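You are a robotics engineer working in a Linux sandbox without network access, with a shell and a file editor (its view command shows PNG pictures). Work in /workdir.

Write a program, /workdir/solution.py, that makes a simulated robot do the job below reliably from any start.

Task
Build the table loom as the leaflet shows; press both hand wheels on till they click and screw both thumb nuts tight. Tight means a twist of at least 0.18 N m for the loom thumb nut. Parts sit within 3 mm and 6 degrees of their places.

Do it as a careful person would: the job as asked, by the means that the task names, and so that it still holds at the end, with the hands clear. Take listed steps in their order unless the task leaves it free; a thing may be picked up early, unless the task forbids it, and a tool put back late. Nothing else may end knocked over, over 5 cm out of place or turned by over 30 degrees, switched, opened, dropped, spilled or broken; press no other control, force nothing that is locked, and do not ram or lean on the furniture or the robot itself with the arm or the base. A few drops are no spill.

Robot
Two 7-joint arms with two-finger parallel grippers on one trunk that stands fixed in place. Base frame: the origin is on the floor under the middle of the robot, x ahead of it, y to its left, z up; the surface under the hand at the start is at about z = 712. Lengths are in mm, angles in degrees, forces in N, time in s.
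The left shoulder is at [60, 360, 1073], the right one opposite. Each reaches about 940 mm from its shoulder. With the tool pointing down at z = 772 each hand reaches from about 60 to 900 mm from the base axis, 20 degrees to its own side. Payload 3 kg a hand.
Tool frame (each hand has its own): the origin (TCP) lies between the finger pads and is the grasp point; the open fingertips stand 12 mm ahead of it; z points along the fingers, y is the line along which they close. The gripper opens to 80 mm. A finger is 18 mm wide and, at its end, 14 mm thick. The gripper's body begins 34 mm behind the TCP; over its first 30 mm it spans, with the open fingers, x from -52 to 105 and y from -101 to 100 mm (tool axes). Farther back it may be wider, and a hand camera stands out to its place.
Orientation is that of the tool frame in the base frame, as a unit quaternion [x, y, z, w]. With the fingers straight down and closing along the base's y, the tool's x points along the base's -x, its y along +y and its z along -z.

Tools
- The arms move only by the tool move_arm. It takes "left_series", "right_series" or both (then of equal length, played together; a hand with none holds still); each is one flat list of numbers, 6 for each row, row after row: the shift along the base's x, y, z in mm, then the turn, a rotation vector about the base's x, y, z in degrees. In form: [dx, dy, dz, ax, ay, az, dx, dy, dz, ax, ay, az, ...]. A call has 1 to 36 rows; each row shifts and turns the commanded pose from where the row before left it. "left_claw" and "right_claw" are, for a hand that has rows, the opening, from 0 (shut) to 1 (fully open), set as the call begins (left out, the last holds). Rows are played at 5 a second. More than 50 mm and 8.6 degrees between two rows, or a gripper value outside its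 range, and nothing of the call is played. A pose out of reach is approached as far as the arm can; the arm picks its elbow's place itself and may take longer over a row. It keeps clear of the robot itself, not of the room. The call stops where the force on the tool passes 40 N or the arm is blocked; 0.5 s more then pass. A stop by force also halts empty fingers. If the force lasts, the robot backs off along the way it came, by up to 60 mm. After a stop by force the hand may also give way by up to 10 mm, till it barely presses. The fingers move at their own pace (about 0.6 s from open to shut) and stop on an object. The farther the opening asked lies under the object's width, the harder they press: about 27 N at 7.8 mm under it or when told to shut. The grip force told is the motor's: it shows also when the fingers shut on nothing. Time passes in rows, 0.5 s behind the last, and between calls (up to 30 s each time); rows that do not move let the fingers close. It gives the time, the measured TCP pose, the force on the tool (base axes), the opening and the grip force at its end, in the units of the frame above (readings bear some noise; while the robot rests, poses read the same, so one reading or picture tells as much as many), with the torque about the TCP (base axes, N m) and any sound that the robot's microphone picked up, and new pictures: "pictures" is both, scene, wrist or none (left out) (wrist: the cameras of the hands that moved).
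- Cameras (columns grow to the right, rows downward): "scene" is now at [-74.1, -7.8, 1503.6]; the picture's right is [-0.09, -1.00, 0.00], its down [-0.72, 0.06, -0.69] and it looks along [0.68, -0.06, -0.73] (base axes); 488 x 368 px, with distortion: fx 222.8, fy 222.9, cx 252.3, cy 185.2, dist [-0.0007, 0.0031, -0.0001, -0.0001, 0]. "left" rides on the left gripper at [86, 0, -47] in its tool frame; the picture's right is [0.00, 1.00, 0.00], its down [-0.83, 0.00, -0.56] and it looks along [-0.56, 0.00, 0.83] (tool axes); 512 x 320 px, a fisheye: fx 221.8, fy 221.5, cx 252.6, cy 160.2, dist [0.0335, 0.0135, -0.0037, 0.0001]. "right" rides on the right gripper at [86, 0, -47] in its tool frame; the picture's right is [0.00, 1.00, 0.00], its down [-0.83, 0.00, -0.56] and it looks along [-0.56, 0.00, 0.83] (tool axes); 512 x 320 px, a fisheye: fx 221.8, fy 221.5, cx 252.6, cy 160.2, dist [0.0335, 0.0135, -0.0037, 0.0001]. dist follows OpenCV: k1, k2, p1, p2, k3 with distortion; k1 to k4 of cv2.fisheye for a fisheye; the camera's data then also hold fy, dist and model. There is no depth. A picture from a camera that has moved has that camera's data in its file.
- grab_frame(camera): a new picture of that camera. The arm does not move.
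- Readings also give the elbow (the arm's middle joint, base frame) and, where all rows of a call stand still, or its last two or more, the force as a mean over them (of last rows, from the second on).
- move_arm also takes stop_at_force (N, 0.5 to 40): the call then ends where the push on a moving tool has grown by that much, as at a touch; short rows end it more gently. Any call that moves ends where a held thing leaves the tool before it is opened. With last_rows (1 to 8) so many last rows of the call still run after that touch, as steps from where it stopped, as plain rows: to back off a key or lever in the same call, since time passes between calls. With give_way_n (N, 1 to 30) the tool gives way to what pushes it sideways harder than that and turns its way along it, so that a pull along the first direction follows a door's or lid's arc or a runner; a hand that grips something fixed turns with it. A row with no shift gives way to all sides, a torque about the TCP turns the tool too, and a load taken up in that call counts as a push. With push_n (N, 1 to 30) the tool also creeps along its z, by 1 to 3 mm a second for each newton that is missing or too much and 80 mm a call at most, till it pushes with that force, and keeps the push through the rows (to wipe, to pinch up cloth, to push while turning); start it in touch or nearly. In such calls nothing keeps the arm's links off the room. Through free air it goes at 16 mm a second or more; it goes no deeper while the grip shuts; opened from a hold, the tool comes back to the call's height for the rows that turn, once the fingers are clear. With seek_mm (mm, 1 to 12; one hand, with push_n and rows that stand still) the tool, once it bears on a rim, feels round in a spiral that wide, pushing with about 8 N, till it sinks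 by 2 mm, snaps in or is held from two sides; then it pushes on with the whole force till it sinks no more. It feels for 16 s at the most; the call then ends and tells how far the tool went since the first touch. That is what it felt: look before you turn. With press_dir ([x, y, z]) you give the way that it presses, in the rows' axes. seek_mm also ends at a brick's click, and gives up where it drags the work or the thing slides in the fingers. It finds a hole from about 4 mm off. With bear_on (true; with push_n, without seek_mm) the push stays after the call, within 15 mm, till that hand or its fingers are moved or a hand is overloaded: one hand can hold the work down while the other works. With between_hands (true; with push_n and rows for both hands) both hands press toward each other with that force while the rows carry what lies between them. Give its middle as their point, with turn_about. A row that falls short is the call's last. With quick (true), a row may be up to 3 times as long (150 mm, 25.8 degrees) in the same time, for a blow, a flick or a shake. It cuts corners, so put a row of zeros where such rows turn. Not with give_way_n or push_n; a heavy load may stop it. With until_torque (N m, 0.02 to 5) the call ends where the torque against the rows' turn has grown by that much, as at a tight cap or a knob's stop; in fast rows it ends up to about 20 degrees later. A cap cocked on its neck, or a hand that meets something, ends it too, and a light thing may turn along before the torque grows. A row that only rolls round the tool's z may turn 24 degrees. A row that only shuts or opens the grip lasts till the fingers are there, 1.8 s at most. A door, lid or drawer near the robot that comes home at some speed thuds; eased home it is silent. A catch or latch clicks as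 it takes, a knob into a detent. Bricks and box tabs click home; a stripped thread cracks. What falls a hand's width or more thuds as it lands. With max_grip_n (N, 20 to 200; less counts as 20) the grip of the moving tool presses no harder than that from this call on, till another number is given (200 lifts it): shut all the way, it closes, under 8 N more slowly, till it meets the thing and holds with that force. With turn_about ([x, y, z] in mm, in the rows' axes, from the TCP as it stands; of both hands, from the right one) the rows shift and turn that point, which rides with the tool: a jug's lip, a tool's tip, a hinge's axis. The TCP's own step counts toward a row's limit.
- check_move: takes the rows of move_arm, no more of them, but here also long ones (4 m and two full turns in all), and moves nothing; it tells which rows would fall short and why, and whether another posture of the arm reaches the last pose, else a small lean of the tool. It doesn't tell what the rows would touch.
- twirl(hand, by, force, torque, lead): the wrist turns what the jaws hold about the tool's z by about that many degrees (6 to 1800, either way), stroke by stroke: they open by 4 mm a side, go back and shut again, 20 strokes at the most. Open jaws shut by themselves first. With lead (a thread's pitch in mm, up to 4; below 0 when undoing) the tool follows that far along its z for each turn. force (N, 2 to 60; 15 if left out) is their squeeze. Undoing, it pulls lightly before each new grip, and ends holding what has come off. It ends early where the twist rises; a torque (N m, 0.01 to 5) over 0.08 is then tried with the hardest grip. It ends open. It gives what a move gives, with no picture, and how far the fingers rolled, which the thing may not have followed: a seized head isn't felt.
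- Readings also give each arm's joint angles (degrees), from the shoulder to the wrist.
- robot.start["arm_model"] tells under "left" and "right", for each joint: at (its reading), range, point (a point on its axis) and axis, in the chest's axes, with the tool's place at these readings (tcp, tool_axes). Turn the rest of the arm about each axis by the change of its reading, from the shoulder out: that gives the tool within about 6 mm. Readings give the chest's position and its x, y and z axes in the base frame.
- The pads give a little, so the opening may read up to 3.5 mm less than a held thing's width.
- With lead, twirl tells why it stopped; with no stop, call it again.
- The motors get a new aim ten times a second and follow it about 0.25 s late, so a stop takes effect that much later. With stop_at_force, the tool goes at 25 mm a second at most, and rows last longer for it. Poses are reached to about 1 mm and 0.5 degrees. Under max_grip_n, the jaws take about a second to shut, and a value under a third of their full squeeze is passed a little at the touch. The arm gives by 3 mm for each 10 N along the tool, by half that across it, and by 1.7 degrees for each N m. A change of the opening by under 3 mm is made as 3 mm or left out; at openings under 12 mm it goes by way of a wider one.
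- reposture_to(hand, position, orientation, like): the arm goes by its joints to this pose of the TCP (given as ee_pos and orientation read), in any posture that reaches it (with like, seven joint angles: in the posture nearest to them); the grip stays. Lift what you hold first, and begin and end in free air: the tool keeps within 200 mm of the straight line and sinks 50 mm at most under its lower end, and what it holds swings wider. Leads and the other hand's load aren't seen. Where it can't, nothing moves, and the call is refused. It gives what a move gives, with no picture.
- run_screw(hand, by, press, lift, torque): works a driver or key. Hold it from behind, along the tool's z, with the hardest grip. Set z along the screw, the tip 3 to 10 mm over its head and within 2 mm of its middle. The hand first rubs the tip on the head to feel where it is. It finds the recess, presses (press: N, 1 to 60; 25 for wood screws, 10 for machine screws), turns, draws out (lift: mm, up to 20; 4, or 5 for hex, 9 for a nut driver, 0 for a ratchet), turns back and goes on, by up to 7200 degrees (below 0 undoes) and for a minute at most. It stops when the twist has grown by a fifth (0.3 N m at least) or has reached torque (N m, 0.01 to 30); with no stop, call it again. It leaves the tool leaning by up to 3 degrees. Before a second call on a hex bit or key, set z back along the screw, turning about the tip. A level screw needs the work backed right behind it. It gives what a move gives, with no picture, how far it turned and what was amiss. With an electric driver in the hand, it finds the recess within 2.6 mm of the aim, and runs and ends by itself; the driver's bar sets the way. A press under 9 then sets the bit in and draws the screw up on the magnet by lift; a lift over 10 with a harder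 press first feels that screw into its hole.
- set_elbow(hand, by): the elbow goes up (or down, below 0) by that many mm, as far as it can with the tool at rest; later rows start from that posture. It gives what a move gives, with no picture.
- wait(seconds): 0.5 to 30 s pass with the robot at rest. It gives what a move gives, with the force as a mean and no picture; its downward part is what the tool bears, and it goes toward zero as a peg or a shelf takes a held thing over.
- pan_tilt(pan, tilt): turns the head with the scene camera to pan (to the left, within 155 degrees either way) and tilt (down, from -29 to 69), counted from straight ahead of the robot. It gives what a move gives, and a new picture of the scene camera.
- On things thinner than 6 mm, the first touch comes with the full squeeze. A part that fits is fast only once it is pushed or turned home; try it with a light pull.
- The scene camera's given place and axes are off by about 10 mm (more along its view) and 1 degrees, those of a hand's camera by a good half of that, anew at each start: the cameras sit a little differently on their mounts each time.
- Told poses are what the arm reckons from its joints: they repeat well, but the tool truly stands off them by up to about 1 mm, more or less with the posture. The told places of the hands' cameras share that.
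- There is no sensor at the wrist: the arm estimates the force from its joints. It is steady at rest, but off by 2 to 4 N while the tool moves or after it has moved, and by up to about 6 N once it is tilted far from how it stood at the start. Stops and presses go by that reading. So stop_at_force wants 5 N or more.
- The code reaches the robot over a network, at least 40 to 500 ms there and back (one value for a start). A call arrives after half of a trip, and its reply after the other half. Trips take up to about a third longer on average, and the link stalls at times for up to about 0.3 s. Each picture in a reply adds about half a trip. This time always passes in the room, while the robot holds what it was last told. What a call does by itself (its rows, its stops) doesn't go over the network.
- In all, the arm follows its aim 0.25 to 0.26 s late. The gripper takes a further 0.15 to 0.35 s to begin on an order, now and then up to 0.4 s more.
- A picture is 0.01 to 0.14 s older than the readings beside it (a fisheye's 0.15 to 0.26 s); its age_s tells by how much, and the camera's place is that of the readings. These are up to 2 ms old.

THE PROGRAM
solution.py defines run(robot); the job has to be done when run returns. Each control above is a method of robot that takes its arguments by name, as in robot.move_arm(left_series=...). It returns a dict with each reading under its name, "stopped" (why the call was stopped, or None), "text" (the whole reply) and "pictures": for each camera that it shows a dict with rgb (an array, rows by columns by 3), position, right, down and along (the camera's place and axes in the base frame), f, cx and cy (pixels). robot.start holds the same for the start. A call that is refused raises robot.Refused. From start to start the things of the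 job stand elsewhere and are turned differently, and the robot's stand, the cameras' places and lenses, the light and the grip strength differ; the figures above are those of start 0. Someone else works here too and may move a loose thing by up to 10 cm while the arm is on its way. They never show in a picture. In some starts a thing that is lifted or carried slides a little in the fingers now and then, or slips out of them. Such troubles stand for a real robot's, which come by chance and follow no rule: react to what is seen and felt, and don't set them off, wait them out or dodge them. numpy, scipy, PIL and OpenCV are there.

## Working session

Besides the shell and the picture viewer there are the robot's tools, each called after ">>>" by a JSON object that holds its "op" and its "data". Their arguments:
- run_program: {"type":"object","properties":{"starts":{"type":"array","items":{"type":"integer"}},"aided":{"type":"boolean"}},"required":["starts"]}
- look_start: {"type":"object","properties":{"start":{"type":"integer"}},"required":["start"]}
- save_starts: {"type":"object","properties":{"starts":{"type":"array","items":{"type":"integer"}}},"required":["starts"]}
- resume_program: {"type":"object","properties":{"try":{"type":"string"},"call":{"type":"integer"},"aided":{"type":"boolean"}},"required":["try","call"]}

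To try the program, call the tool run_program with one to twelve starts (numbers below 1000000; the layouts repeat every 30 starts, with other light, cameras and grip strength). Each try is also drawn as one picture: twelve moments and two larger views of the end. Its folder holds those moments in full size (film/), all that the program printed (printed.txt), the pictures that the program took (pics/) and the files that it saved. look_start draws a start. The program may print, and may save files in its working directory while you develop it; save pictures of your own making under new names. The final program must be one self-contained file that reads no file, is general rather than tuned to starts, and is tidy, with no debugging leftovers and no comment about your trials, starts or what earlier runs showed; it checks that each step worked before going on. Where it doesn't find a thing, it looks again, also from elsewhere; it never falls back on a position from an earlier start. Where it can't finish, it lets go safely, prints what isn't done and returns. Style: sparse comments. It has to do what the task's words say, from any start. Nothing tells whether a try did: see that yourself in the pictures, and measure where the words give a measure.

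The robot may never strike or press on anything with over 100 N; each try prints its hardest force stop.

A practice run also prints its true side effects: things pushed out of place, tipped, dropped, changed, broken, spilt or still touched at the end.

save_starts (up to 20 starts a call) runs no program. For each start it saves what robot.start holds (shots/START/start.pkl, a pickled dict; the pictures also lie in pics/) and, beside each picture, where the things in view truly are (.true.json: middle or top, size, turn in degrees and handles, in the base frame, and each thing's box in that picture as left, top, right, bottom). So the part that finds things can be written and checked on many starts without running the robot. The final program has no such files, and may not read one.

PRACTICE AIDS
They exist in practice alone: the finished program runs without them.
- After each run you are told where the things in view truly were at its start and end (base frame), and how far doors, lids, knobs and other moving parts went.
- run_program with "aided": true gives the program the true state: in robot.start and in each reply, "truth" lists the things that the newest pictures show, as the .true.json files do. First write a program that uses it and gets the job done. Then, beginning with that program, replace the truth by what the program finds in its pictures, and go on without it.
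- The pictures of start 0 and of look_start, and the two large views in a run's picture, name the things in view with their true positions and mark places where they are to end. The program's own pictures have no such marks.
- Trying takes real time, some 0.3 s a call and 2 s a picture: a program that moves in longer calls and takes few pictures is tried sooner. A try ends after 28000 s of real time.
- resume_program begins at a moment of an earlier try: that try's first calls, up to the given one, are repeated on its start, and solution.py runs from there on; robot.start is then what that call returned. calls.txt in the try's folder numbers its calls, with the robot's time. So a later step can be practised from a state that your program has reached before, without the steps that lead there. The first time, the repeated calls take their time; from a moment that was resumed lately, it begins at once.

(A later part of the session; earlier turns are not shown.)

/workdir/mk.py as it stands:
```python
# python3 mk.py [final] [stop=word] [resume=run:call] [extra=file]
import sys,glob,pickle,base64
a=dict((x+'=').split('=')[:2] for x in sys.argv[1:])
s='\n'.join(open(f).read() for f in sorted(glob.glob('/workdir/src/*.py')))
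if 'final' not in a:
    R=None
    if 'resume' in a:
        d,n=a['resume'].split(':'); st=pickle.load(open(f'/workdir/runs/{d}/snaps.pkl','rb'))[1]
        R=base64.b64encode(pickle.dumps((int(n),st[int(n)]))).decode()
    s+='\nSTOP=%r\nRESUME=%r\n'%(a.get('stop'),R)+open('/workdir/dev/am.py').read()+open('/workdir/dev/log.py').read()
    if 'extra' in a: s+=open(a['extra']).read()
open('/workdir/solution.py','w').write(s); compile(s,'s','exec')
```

```bash
cd /workdir && cat src/i_build.py
```

```text
# ---------------------------------------------------------------- building

TWIST, PITCH, STROKE, FREE_TURNING = 0.28, 1.0, 165, 2000
WHEEL_HOME, NUT_HOME = -81.5, 118.5
# For long parts that go into a closed slot: their lower corner, the slot's depth and the tilt to enter it with.
HOOKS = {"side": ((80, 0, -10), 10, 3.5), "shuttle": ((37, 0, -8), 5, 5.0)}
PATIENCE = 12


def least_mark(thing):
    """Wooden parts stand out less against the wooden loom."""
    return GLIMPSED if "wood" in COLOURS.get(thing.kind, ("wood",)) else 0.8


class Builder(Observer):
    def descend(self, arm, goal):
        """Lowers the open hand by feel; gives whether the way was free."""
        for pace in (5, 3, 3):
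            if not arm.feel(goal, pace) or arm.pose[2, 3] < goal[2, 3] + 2.5:
                return True
            arm.go(shift(0, 0, 2) @ arm.aim)
        return False

    def seize(self, arm, goal, least, most):
        """Goes down and shuts the fingers; comes back unless they meet something of a width in that range."""
        start, opening = arm.aim, arm.width
        if self.descend(arm, goal) and least < arm.grip(0) < most:
            return True
        self.scene.failures.append((arm, goal))
        arm.grip(opening)
        arm.go(start, pace=15)
        return False

    def grasp(self, thing, move):
        """Looks at the thing from just above it, and takes it."""
        arm, scene = move.arm, self.scene
        tips = apply(thing.pose @ move.reach, box(9, move.opening / 2 + 14, (12,)))[:, 2].min()
        above = shift(0, 0, max(35, apply(thing.pose, thing.shape.corners)[:, 2].max() + 16 - tips))
        self.travel(arm, above @ thing.pose @ move.reach, move.opening)
        view = self.look(arm, thing.middle)
        seen, mark = track([view], thing, scene.screens(thing), (1.5, 1.5, 0.4, 0.7, 0.7, 50 / thing.shape.radius))
        thing.sure = False
        if mark < SEEN or norm(seen.middle - thing.middle) > 4:
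            raise Trouble(f"the {thing.kind} is not as last seen")
        thing.pose = seen.pose
        self.glide(arm, above @ thing.pose @ move.reach)
        if not self.seize(arm, thing.pose @ move.reach, move.width - 3, move.opening - 4):
            raise Trouble(f"no grip on the {thing.kind}")
        reach = inv(thing.pose) @ arm.pose
        thing.origin, arm.load, arm.gripped, arm.slid = thing.pose, thing, arm.width, arm.width > move.width + 2.5
        arm.hold = arm.first_hold = reach if arm.slid else squared(reach, move.hold)

    def lift(self, arm, by):
        stuck = arm.feel(shift(by) @ arm.aim, 5, 25)
        self.check_load(arm)
        if stuck:
            raise Trouble(f"the {arm.load.kind} is stuck")

    def gauge(self, arm, near):
        """Looks how the load sits between the fingers; gives whether it has stayed as it was."""
        view, thing, hold = self.look(arm, near), arm.load, arm.first_hold
        down = arm.pose @ turn(Y, np.degrees(np.arctan2(-arm.pose[2, 0], -arm.pose[2, 2])))
        # It has stayed put, sunk under its weight, or been pushed about; the wilder guess has to fit clearly better.
        held = thing.at(arm.pose @ inv(hold))
        tries = [track([view], thing.at(shift(0, 0, -sunk) @ held.pose), self.scene.screens(), spread, 800, down)
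                 for sunk, spread in ((0, (1, .4, .7, .4, 1.5, .4)), (4, (1, .4, 4, .4, 1, .4)), (0, (4, .4, 4, .4, 9, .4)))]
        trusts = 1, 0.94 * (tries[1][0].middle[2] < held.middle[2]), 0.72
        k = np.argmax([mark * trust for (_, mark), trust in zip(tries, trusts)])
        seen, mark = tries[k]
        if mark > GLIMPSED:
            arm.hold = inv(seen.pose) @ arm.pose
            arm.first_hold = arm.hold if k else hold
        moved = norm(apply(inv(arm.first_hold), thing.shape.corners) - apply(inv(hold), thing.shape.corners)).max()
        doubtful = k == 2 and thing.kind not in LOOSE or thing.kind in TALL and (moved > 5 or mark < least_mark(thing))
        arm.slid |= abs(arm.width - arm.gripped) > 2.5 or doubtful and thing.handled < 3
        return not arm.slid and moved < 4

    def jiggle(self, arm):
        """Rubs the load round on what it has met, so that it may drop in."""
        turns = np.arange(1, 17) * np.pi / 4
        here = shift(0, 0, -2) @ arm.aim
        arm.play([shift(min(a / 4, 2) * np.array([np.cos(a), np.sin(a), 0])) @ here @ turn(Z, 0.5 * np.sin(1.5 * a))
                  for a in turns] + [here, arm.aim])

    def hook(self, arm, goal, end):
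        """Dips one end of the load into its slot, draws it up to the slot's end and levels it."""
        corner, depth, tilt = HOOKS[arm.load.kind]
        corner = shift(np.multiply(corner, (end, 1, 1)))
        over, dipped, drawn, level = (
            goal @ shift(end * along, 0, height) @ corner @ turn(Y, end * deg) @ inv(corner) @ arm.hold
            for along, height, deg in ((-3, depth + 4, tilt), (-3, 0.45 * depth, tilt), (1.1, 0.45 * depth, tilt),
                                       (1.1, 0.45 * depth, 0)))
        return arm.feel(over) or arm.feel(dipped, 2) or arm.feel(drawn, 1) or arm.feel(level, 1.5)

    def lower(self, arm, goal, entry, exact):
        """Leads the load to its goal by feel; gives whether it got there."""
        way, short, wheel = -unit(entry), np.inf, abs(entry[2]) < 1
        may_jiggle = exact and arm.load.kind == "key"
        for _ in range(6):
            touched = arm.feel(shift((3 if wheel else 6) * way) @ goal @ arm.hold, 3)
            self.check_load(arm)
            before, short = short, step(arm.pose, goal @ arm.hold)[:3] @ way
            # A wheel that misses its stub first pushes the beam ahead of it, so it has to get beyond its goal.
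            if not touched or short < (-1.5 if wheel else 0.5):
                return True
            if short > before - 0.7 or wheel and short < 6:
                if not (may_jiggle and min(5, 0.2 * norm(entry)) <= short < 12):
                    return not wheel and short < min(5, 0.2 * norm(entry))
                self.jiggle(arm)
                may_jiggle = False
            elif short > 6 and not self.gauge(arm, goal[:3, 3]):
                break
        return False

    def fits(self, arm, goal):
        """Whether the load is still held well enough for its seat."""
        pose = self.scene.kit @ goal @ arm.hold
        return not arm.slid and clearance(HAND, [pose], self.scene.obstacles(), arm.width)[0] > -1.5

    def put(self, arm, goal, entry, exact=True):
        """Brings the load into a pose in the kit's frame, against the direction of `entry`; gives whether it got there."""
        scene = self.scene
        before, near = shift(entry) @ goal, apply(scene.kit, goal[:3, 3])
        self.travel(arm, shift(0, 0, 20) @ scene.kit @ before @ arm.hold)
        self.gauge(arm, near)
        asides = [0 * Y, 0 * Y] + [s * axis for axis in (np.cross(Y, unit(entry)), Y) for s in (-1.8, 1.8)]
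        for aside, end in zip(asides, itertools.cycle((1, -1))):
            for _ in range(3):
                if exact and not self.fits(arm, goal):
                    return False
                self.glide(arm, scene.kit @ before @ arm.hold, pace=10, rest=1)
                steady = self.gauge(arm, near)
                if norm(step(arm.aim, scene.kit @ before @ arm.hold)) < 2 and (steady or not exact):
                    break
            self.glide(arm, scene.kit @ shift(aside) @ before @ arm.hold)
            start = arm.aim
            if exact and arm.load.kind in HOOKS:
                self.hook(arm, scene.kit @ shift(aside) @ goal, end)
            if self.lower(arm, scene.kit @ shift(aside) @ goal, scene.kit[:3, :3] @ entry, exact):
                return True
            arm.feel(start, 5, 25)
            self.askew |= exact and aside.any()
        return False

    def let_go(self, arm, way):
        thing, arm.load = arm.load, None
        thing.pose, thing.handled, thing.sure = arm.pose @ inv(arm.hold), thing.handled + 1, not arm.slid
        arm.grip(arm.width + RELEASE)
        arm.go(shift(32 * way) @ arm.aim, pace=10, rest=1)

    def set_down(self, arm, goal):
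        """Puts the load on the mat or back into its holder, if need be on whatever it meets there."""
        thing = arm.load
        barely_lifted = norm(step(arm.pose, self.scene.kit @ goal @ arm.hold)) < 10
        if barely_lifted or not self.put(arm, goal, (15 if thing.kind in LOOSE else 25) * Z, exact=False):
            arm.slid = True
            self.descend(arm, shift(0, 0, -40) @ arm.aim)
        self.let_go(arm, Z)
        thing.pose = self.scene.kit @ goal

    def shows_seated(self, seat, views):
        """Whether the views show the seat's part in its place, and where they show it."""
        thing, others = seat.part, self.scene.screens(seat.part)
        frame, play = shift(thing.middle) @ turn(rotvec(self.scene.kit)), np.array([1 + 2 * (thing.kind == "wheel"), 0.7, 0.7])
        (_, mark), (seen, rival) = (track(views, thing, others, k * np.r_[play, np.full(3, 30 / thing.shape.radius)], 800, frame)
                                    for k in (1, 4))
        miss = step(thing.pose, seen.pose)
        close = rival < mark + 0.12 or norm(miss[:3] / play) < 3 and norm(miss[3:]) < 4
        return mark > least_mark(thing) and close, seen.pose

    def check_seat(self, seat, views):
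        """Makes sure that the seat's part is in its place, from more sides if in doubt."""
        thing = seat.part
        thing.pose = min((self.scene.kit @ seat.pose @ T for T in seat.turns), key=lambda T: norm(step(T, thing.pose)))
        for k in range(3):
            if k == len(views):
                views.append(self.look_at(thing, views, thing.shape.radius + np.array([100, 130, 170])))
            seated, pose = self.shows_seated(seat, views)
            if seated:
                return
        seat.done = False
        if not seat.fast:
            seat.part, thing.pose, thing.sure = None, pose, False
        raise Trouble(f"the {thing.kind} does not sit right")

    def carry(self, thing, seats, aside=False):
        if not thing.sure:
            self.inspect(thing)
        move = self.scene.plan(thing, seats, aside)
        thing.setbacks += 1
        if not move:
            thing.sure = False
            self.slide_heddles(thing)
            raise Trouble(f"no way to take the {thing.kind}")
        arm, seat = move.arm, move.seat
        self.grasp(thing, move)
        self.lift(arm, 25 * Z)
        thing.setbacks, clicks = 0, self.link.clicks
        if arm.slid or not seat:
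            return self.set_down(arm, self.scene.resting_place(arm) if arm.slid else move.goal)
        if not self.put(arm, move.goal, seat.entry):
            raise Trouble(f"the {thing.kind} does not go in")
        self.let_go(arm, unit(self.scene.kit[:3, :3] @ seat.entry))
        view = self.look(arm, thing.middle)
        seat.part, seat.clicks = thing, clicks
        self.confirm(seat, view)

    def confirm(self, seat, *views):
        self.check_seat(seat, list(views))
        seat.done = seat.kind not in ("wheel", "nut")

    def spare(self, kind):
        seated = [s.part for s in self.scene.seats]
        return [t for t in self.scene.parts if t.kind == kind and t not in seated]

    def free_seats(self, kind):
        return [s for s in self.scene.seats if s.kind == kind and not s.part]

    def clear_way(self):
        """Sets aside the loose things that the rising loom would shut in."""
        scene = self.scene
        for thing in [t for kind in LOOSE for t in self.spare(kind) if not t.handled and t.setbacks < 4]:
            x, y, _ = apply(inv(scene.kit), thing.middle)
            if x > -150 and abs(y) < 230:
                if not thing.sure:
                    self.inspect(thing)
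                seats = self.free_seats(thing.kind)
                if x > 0 and scene.pickups(thing)[0].min() > 5:
                    self.slide_heddles(thing)
                if scene.pickups(thing, seats[0])[0].min() > scene.pickups(thing)[0].min() + 1.5:
                    self.carry(thing, seats, aside=True)

    def slide_heddles(self, thing):
        """Draws the heddles forward into the next holder, if that opens the way to the thing."""
        scene = self.scene
        goals = {t: shift(-58, y, MAT_Z) @ turn(Z, yaw)
                 for kind, y, yaw in (("blue heddle", 225, 0), ("yellow heddle", 167.5, 3)) for t in self.spare(kind)}
        rests = [t.pose for t in goals]
        for t, goal in goals.items():
            t.pose = scene.kit @ goal
        cost, lanes = scene.pickups(thing)[0].min(), [t.boxes for t in goals]
        for t, pose in zip(goals, rests):
            t.pose = pose
        blockers = [t for kind in LOOSE for t in self.spare(kind) if any(t.boxes.gaps(lane).min() < 6 for lane in lanes)]
        if cost >= scene.pickups(thing)[0].min() - 1 or any(np.isinf(scene.pickups(t)[0].min()) for t in blockers):
            return
        for t in blockers:
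            self.carry(t, self.free_seats(t.kind), aside=True)
        for t, goal in goals.items():
            if norm(step(t.pose, scene.kit @ goal)) > 8:
                self.slide(t, goal)

    def slide(self, heddle, goal):
        scene = self.scene
        holds = np.array([tool((42, 0, 83), yaw, lean) for yaw in (0, 180) for lean in SLIGHT])
        cost = sum(scene.strain(pose @ holds, 25.0, scene.obstacles(heddle)) for pose in (heddle.pose, scene.kit @ goal))
        k, j = np.unravel_index(cost.argmin(), cost.shape)
        if np.isfinite(cost[k, j]):
            arm = self.arms[k]
            self.grasp(heddle, Move(cost[k, j], arm, holds[j], holds[j], 9.4, 25.0, goal, None))
            arm.feel(scene.kit @ goal @ arm.hold)
            self.check_load(arm)
            self.let_go(arm, Z)

    def straighten(self):
        """Sets the sides upright in their slots by shutting the fingers on their studs."""
        scene, self.askew = self.scene, False
        for seat in [s for s in scene.seats[:2] if s.part and self.free_seats("bar")]:
            poses = np.array([tool((seat.pose[0, 3], 0, 118), yaw, lean) for yaw in (90, -90) for lean in SLIGHT])
            cost = scene.strain(scene.kit @ poses, 50.0, scene.obstacles(seat.part))
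            k, j = np.unravel_index(cost.argmin(), cost.shape)
            if np.isfinite(cost[k, j]):
                arm = self.arms[k]
                self.travel(arm, shift(0, 0, 35) @ scene.kit @ poses[j], 50)
                self.look(arm, apply(scene.kit, poses[j, :3, 3]))
                if self.seize(arm, scene.kit @ poses[j], 3, 9):
                    arm.grip(30)
                    arm.go(shift(0, 0, 35) @ arm.aim, pace=15)

    def press(self, seat):
        """Pushes a wheel along its stub till it clicks, while the other hand holds the loom."""
        scene, clicks = self.scene, seat.clicks
        for holder, hold, presser, touch in scene.press_postures(seat.part)[:1]:
            way = scene.kit[:3, 0]
            self.travel(holder, shift(0, 0, 60) @ hold, 60)
            if not self.seize(holder, hold, 9, 15):
                raise Trouble("no hold on the loom")
            try:
                holder.go(shift(0, 0, -4) @ hold, pace=1)
                self.travel(presser, shift(-22 * way) @ touch, 0, alone=False)
                presser.go(shift(-5 * way) @ touch, pace=6)
                rest = presser.force
                for depth in np.arange(-3.5, 24, 1.5):
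                    stopped = presser.go(shift(depth * way) @ touch)
                    beyond = step(touch, presser.pose)[:3] @ way
                    if stopped or self.link.clicks > clicks or (rest - presser.force) @ way > 33 or beyond > 12:
                        break
                presser.go(shift(-22 * way) @ touch, pace=5)
            finally:
                holder.go(hold, pace=1)
                holder.grip(30)
                holder.go(shift(0, 0, 60) @ hold, pace=15)
            attempt(self.travel, presser, presser.home, None, False)
            scene.failures += [(presser, touch)] * (self.link.clicks == clicks)
        if self.link.clicks == clicks:
            self.check_seat(seat, [])
            raise Trouble("the wheel does not click")
        seat.pose[0, 3], seat.done, seat.fast, self.askew = WHEEL_HOME, True, True, not self.free_seats("wheel")

    def twist(self, arm, rest):
        """Turns the nut in small steps with a firm grip; gives whether it bore the full twist."""
        start, torques = arm.aim, [0, 0]
        arm.grip(0, max_grip_n=36)
        for deg in range(3, 91, 3):
            arm.go(start @ turn(Z, deg))
            torques.append(arm.torque - rest)
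            if min(torques[-3:-1]) > TWIST or deg > 40 and np.mean(torques[-4:]) < TWIST / 3:
                break
        # The reading wanders while the arm moves, but its fall at letting go is true.
        arm.grip(34)
        fall = torques[-1] - (arm.torque - rest)
        arm.go(start)
        return min(np.mean(torques[-3:]), fall + 0.04) > TWIST

    def tighten(self, seat):
        """Runs a nut down with a light grip, stroke by stroke, and then twists it tight."""
        scene, nut = self.scene, seat.part
        poses = np.array([tool((*seat.pose[:2, 3], NUT_HOME + 10), yaw) for yaw in range(180, -180, -15)])
        cost = scene.strain(scene.kit @ poses, 38.0, scene.obstacles(nut))
        cost += [np.abs(arm.chain.split(scene.kit @ poses)[2] + 45) / 30 for arm in self.arms]
        cost = np.max([np.roll(cost, -k, 1) for k in range(STROKE // 15 + 1)], 0)
        k, j = np.unravel_index(cost.argmin(), cost.shape)
        arm, rests = self.arms[k], []
        self.travel(arm, shift(0, 0, 30) @ scene.kit @ poses[j] @ turn(Z, STROKE / 2), 38)
        seen, mark = track([self.look(arm, nut.middle)], nut, scene.screens(nut), (1.5, 1.5, 1.5, 1, 1, 0))
        start = shift((seen.middle - nut.middle) * (1, 1, 0) * (mark > SEEN)) @ scene.kit @ poses[j]
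        arm.go(shift(0, 0, 20) @ start, pace=10)
        for _ in range(20 if self.descend(arm, start) else 0):
            rests.append(arm.torque)
            if seat.done or arm.grip(0, max_grip_n=20) < 20:
                break
            seat.fast, seat.turned = True, seat.turned + STROKE
            limit = 0.2 if seat.turned > FREE_TURNING else 0.45
            resists = arm.go(start @ shift(0, 0, PITCH * STROKE / 360) @ turn(Z, STROKE), until_torque=limit)
            arm.grip(34)
            arm.go(start)
            seat.done = bool(resists) and self.twist(arm, np.mean(rests[-8:]))
        arm.grip(38, max_grip_n=200)
        arm.go(shift(0, 0, 35) @ arm.aim, pace=10, rest=1)
        seat.pose[2, 3] = NUT_HOME if seat.fast else seat.pose[2, 3]
        self.check_seat(seat, [self.look(arm, nut.middle)])
        if not seat.done:
            raise Trouble("the nut does not get tight")
        if all(s.done for s in scene.seats if s.kind == "nut"):
            self.review()

    def review(self):
        """Makes sure that no key has been shaken out."""
        for seat in self.scene.seats:
            if seat.kind == "key":
                attempt(self.confirm, seat)

    def advance(self, seat):
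        scene = self.scene
        while scene.lost:
            thing = scene.lost.pop()
            self.search(thing.kind, thing)
        if seat.turned > 4 * FREE_TURNING:
            raise Trouble("the nut spins freely")
        if seat.part:
            return {"wheel": self.press, "nut": self.tighten}.get(seat.kind, self.confirm)(seat)
        if seat.kind == "side":
            self.clear_way()
        if self.askew:
            self.straighten()
        if not self.spare(seat.kind):
            self.search(seat.kind)
        thing = min(self.spare(seat.kind), key=lambda t: (t.setbacks // 2, abs(apply(inv(scene.kit), t.middle)[1] - 290)))
        self.carry(thing, self.free_seats(seat.kind) if seat.kind == "key" else [seat])

    def free_hands(self):
        for arm in self.arms:
            if arm.load:
                self.set_down(arm, self.scene.resting_place(arm))

    def withdraw(self):
        self.free_hands()
        for arm in self.arms:
            self.travel(arm, arm.home, alone=False)

    def undone(self):
        return [seat for seat in self.scene.seats if not seat.done]

    def build(self):
        if not (attempt(self.survey) or attempt(self.survey)):
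            return
        fewest, idle = len(self.undone()), 0
        while self.undone() and idle < PATIENCE:
            if attempt(self.free_hands):
                attempt(self.advance, self.undone()[0])
            idle = 0 if len(self.undone()) < fewest else idle + 1
            fewest = min(fewest, len(self.undone()))
        any(attempt(self.withdraw) for _ in range(3))


def run(robot):
    builder = Builder(robot)
    builder.build()
    undone = ", ".join(map(str, builder.undone()))
    print(f"Not done: {undone}." if undone else "The loom is built.")
```

```bash
cd /workdir && ls runs | tail -8 && W=200 ./L 026_start62 0 140 | tail -30; cat dev/x9.py; cat S L
```

```text
024_start90
025_start71
026_start46
026_start62
026_start64
026_start65
026_start66
026_start71
34 track beam (v26,v30,v22) mark 1.71 [0.2 -0.2 -0.4 0.1 0 -0.1] TRUE err[-0.5 -1.9 0.3] yaw 179.9/90 tilt 0/90
34 track wheel (v24,v28,v34) mark 1.75 [0.8 0.4 -0.1 0 0.3 0] TRUE err[0.4 -0.7 0.5] yaw 179.9/90 tilt 0.3/90
34 track wheel (v24,v34,v22) mark 1.75 [0.7 0.2 -0.1 0 0.3 -0.2] TRUE err[0.3 -60.9 0.6] yaw 179.7/90 tilt 0.3/90
34 track rod (v22,v26,v20) mark 1.76 [-0.4 -0.2 0.2 0 -0.1 0] TRUE err[-0.9 -2.0 0.9] yaw 179.9/90 tilt 0.1/90
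34 track rod (v22,v20,v26) mark 1.78 [0.1 0.2 0.2 0 0.1 0] TRUE err[-0.5 -1.6 0.9] yaw 179.9/90 tilt 0.1/90
34 track yellow heddle (v9,v13,v7) mark 1.52 [-1.5 -0.2 -0.1 0.1 0.1 0] TRUE err[-1.4 -0.9 0.7] yaw 179.9/90 tilt 0.1/0
34 track blue heddle (v9,v13,v7) mark 1.32 [-1.5 -0.1 -0.3 0 0 0] TRUE err[-1.4 -0.9 0.5] yaw 179.9/90 tilt 0/0
34 track bar (v11,v28,v15) mark 1.36 [-0.5 0.1 0.6 0 -0.2 0.2] TRUE err[-0.6 -0.5 1.1] yaw 90.2/0 tilt 0.2/0
34 identify (v17,v9,v7) key[-71.5 217.3 -0.8] mark 1.51 rival 1.02 up [0 0 1.0]
34 identify (v7,v11,v3) key[-199.9 229.8 -0.7] mark 1.49 rival 1.03 up [0 0 1.0]
34 identify (v15,v9,v13) key[122.0 152.8 -5.4] mark 1.34 rival 1.34 up [0.7 0.1 0.7]
34 identify (v3) key[-64.9 409.1 -7.4] mark 1.08 rival 0.98 up [1.0 0 0]
34 identify (v5,v7,v11) key[-220.6 342.1 -7.1] mark 0.47 rival 0.44 up [0 0 1.0]
34 identify (v22,v24,v34) key[-229.5 -349.7 -7.4] mark 0.48 rival 0.47 up [1.0 0 0]
34 identify (v22,v24,v28) key[-228.1 -296.8 -7.1] mark 0.40 rival 0.39 up [0 0 1.0]
34 discover -> key[-71.5 217.3 -0.8] key[-199.9 229.8 -0.7] key[122.0 152.8 -5.4] key[-64.9 409.1 -7.4]
34 identify (v24,v22,v28) nut[-203.5 -233.4 -7.8] mark 1.72 rival 1.22 up [0 0 1.0]
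34 identify (v22,v20,v24) nut[-213.0 -362.8 -12.0] mark 1.27 rival 1.01 up [0.1 0 1.0]
34 discover -> nut[-203.5 -233.4 -7.8] nut[-213.0 -362.8 -12.0]
34 identify (v28,v34,v32) shuttle[-202.1 -132.9 -5.4] mark 1.17 rival 0.62 up [0 0 1.0]
34 discover -> shuttle[-202.1 -132.9 -5.4]
38 . l [739.5 57.6 777.3] F [-0.2 -0.3 0.8] w 25.5 
41 plan -> l c1.3 w12 o28 pick(l0 y0 m42) put(l0 y-90 m20) hold[0 0 95.0] near side
41 grasp side[-51.5 344.5 52.6] move
45 track side (v45) mark 1.66 [1.5 0.6 0 0.1 0.1 -0.1] TRUE err[-1.3 -1.0 0.8] yaw 179.9/0 tilt 0.2/0
46 . l [664.9 233.1 822.9] F [2.1 1.2 -0.5] w 27.9 
48 . l [664.2 233.3 848.2] F [0.2 0 0] w 11.9 
49 . l [665.0 233.3 951.0] F [1.5 1.9 1.1] w 0 the held thing left the tool
49 !! TROUBLE lost the side
49 END

# experiment: tolerance of the hooked and the plain side insertion; width of a deep heddle grip
def build(self):
    self.survey(); sc=self.scene; rng=np.random.default_rng(int(self.link.robot.start['left_ee_pos'][0]*10))
    h=self.spare('yellow heddle')[0]; arm=self.arms[0]; P=h.pose@tool((0,0,60),0,10)
    self.travel(arm,shift(0,0,50)@P,25); self.descend(arm,P); print('deep width',arm.grip(0)); arm.grip(25); arm.go(shift(0,0,60)@P,pace=15)
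    th=max(self.spare('side'),key=lambda t:t.middle[1]); seat=sc.seats[0]; m=sc.plan(th,[seat]); arm=m.arm
    self.grasp(th,m); self.lift(arm,25*Z); before=shift(seat.entry)@m.goal; near=apply(sc.kit,m.goal[:3,3])
    self.travel(arm,shift(0,0,20)@sc.kit@before@arm.hold); self.gauge(arm,near); out=[]
    for k,(x,y) in enumerate([(0,0),(0,0),(0,1),(0,-1),(1,0),(-1,0),(0,2),(0,-2),(1,1),(-1,-1),(2,0),(-2,0),(0,3),(0,-3)]):
        for _ in range(2):
            self.glide(arm,sc.kit@before@arm.hold,pace=10,rest=1); self.gauge(arm,near)
        a=shift(x,y*m.goal[1,0],0); self.glide(arm,sc.kit@a@before@arm.hold); start=arm.aim; log('TRY',x,y)
        t=self.hook(arm,sc.kit@a@m.goal,1); r=self.lower(arm,sc.kit@a@m.goal,sc.kit[:3,:3]@seat.entry,True)
        out.append('%d,%d:%s%s'%(x,y,'t'*t,'+' if r else 'FAIL'))
        arm.go(shift(0,0,1.5)@arm.aim) if not r else arm.go(shift(0,0,2)@sc.kit@m.goal@arm.hold)
        arm.feel(shift(0,0,15 if r else 5)@arm.aim,5,25)
        if not r and k>9: break
    print(*out)
Builder.build=lambda self: attempt(build,self)
Builder.undone=lambda self: []
#!/bin/bash
# S run-prefix : notable events
for d in /workdir/runs/$1*; do echo "== $(basename $d) $(tail -1 $d/log.txt | tr -s ' ')"; grep -E '!!|SLID|jiggle|search|straighten|reposture|left the|Traceback' $d/log.txt | sed 's/^ *\([0-9]*\) *[0-9.]* */\1 /; s/-0\.0\b/0/g; s/\([ []\)0\.0\b/\10/g; s/move_arm //' | cut -c1-${W:-150} | head -${N:-12}; done
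#!/bin/bash
# L run from to [grep -v pattern]
awk -v a=$2 -v b=$3 '$1>=a && $1<=b' /workdir/runs/$1/log.txt | grep -v "${4:-zzzz}" | grep -v "${K:-kit \[}" | sed 's/^ *\([0-9]*\) *[0-9.]* */\1 /; s/-0\.0\b/0/g; s/\([ []\)0\.0\b/\10/g; s/move_arm //; s/stopped in row [0-9]* ([a-z]* hand): //; s/ T [-0-9.]* w/ w/; s/; the commanded pose is now the measured one//; s/([a-z ,]* key)$//; s/ cpu [0-9]*//; s/hand out of reach, approached as far as the arm can/OOR/; s/ (1 is at the shoulder)//' | cut -c1-${W:-190}
```

```bash
cd /workdir && python3 mk.py && cp -r src src_027
```

```text
(no output)
```

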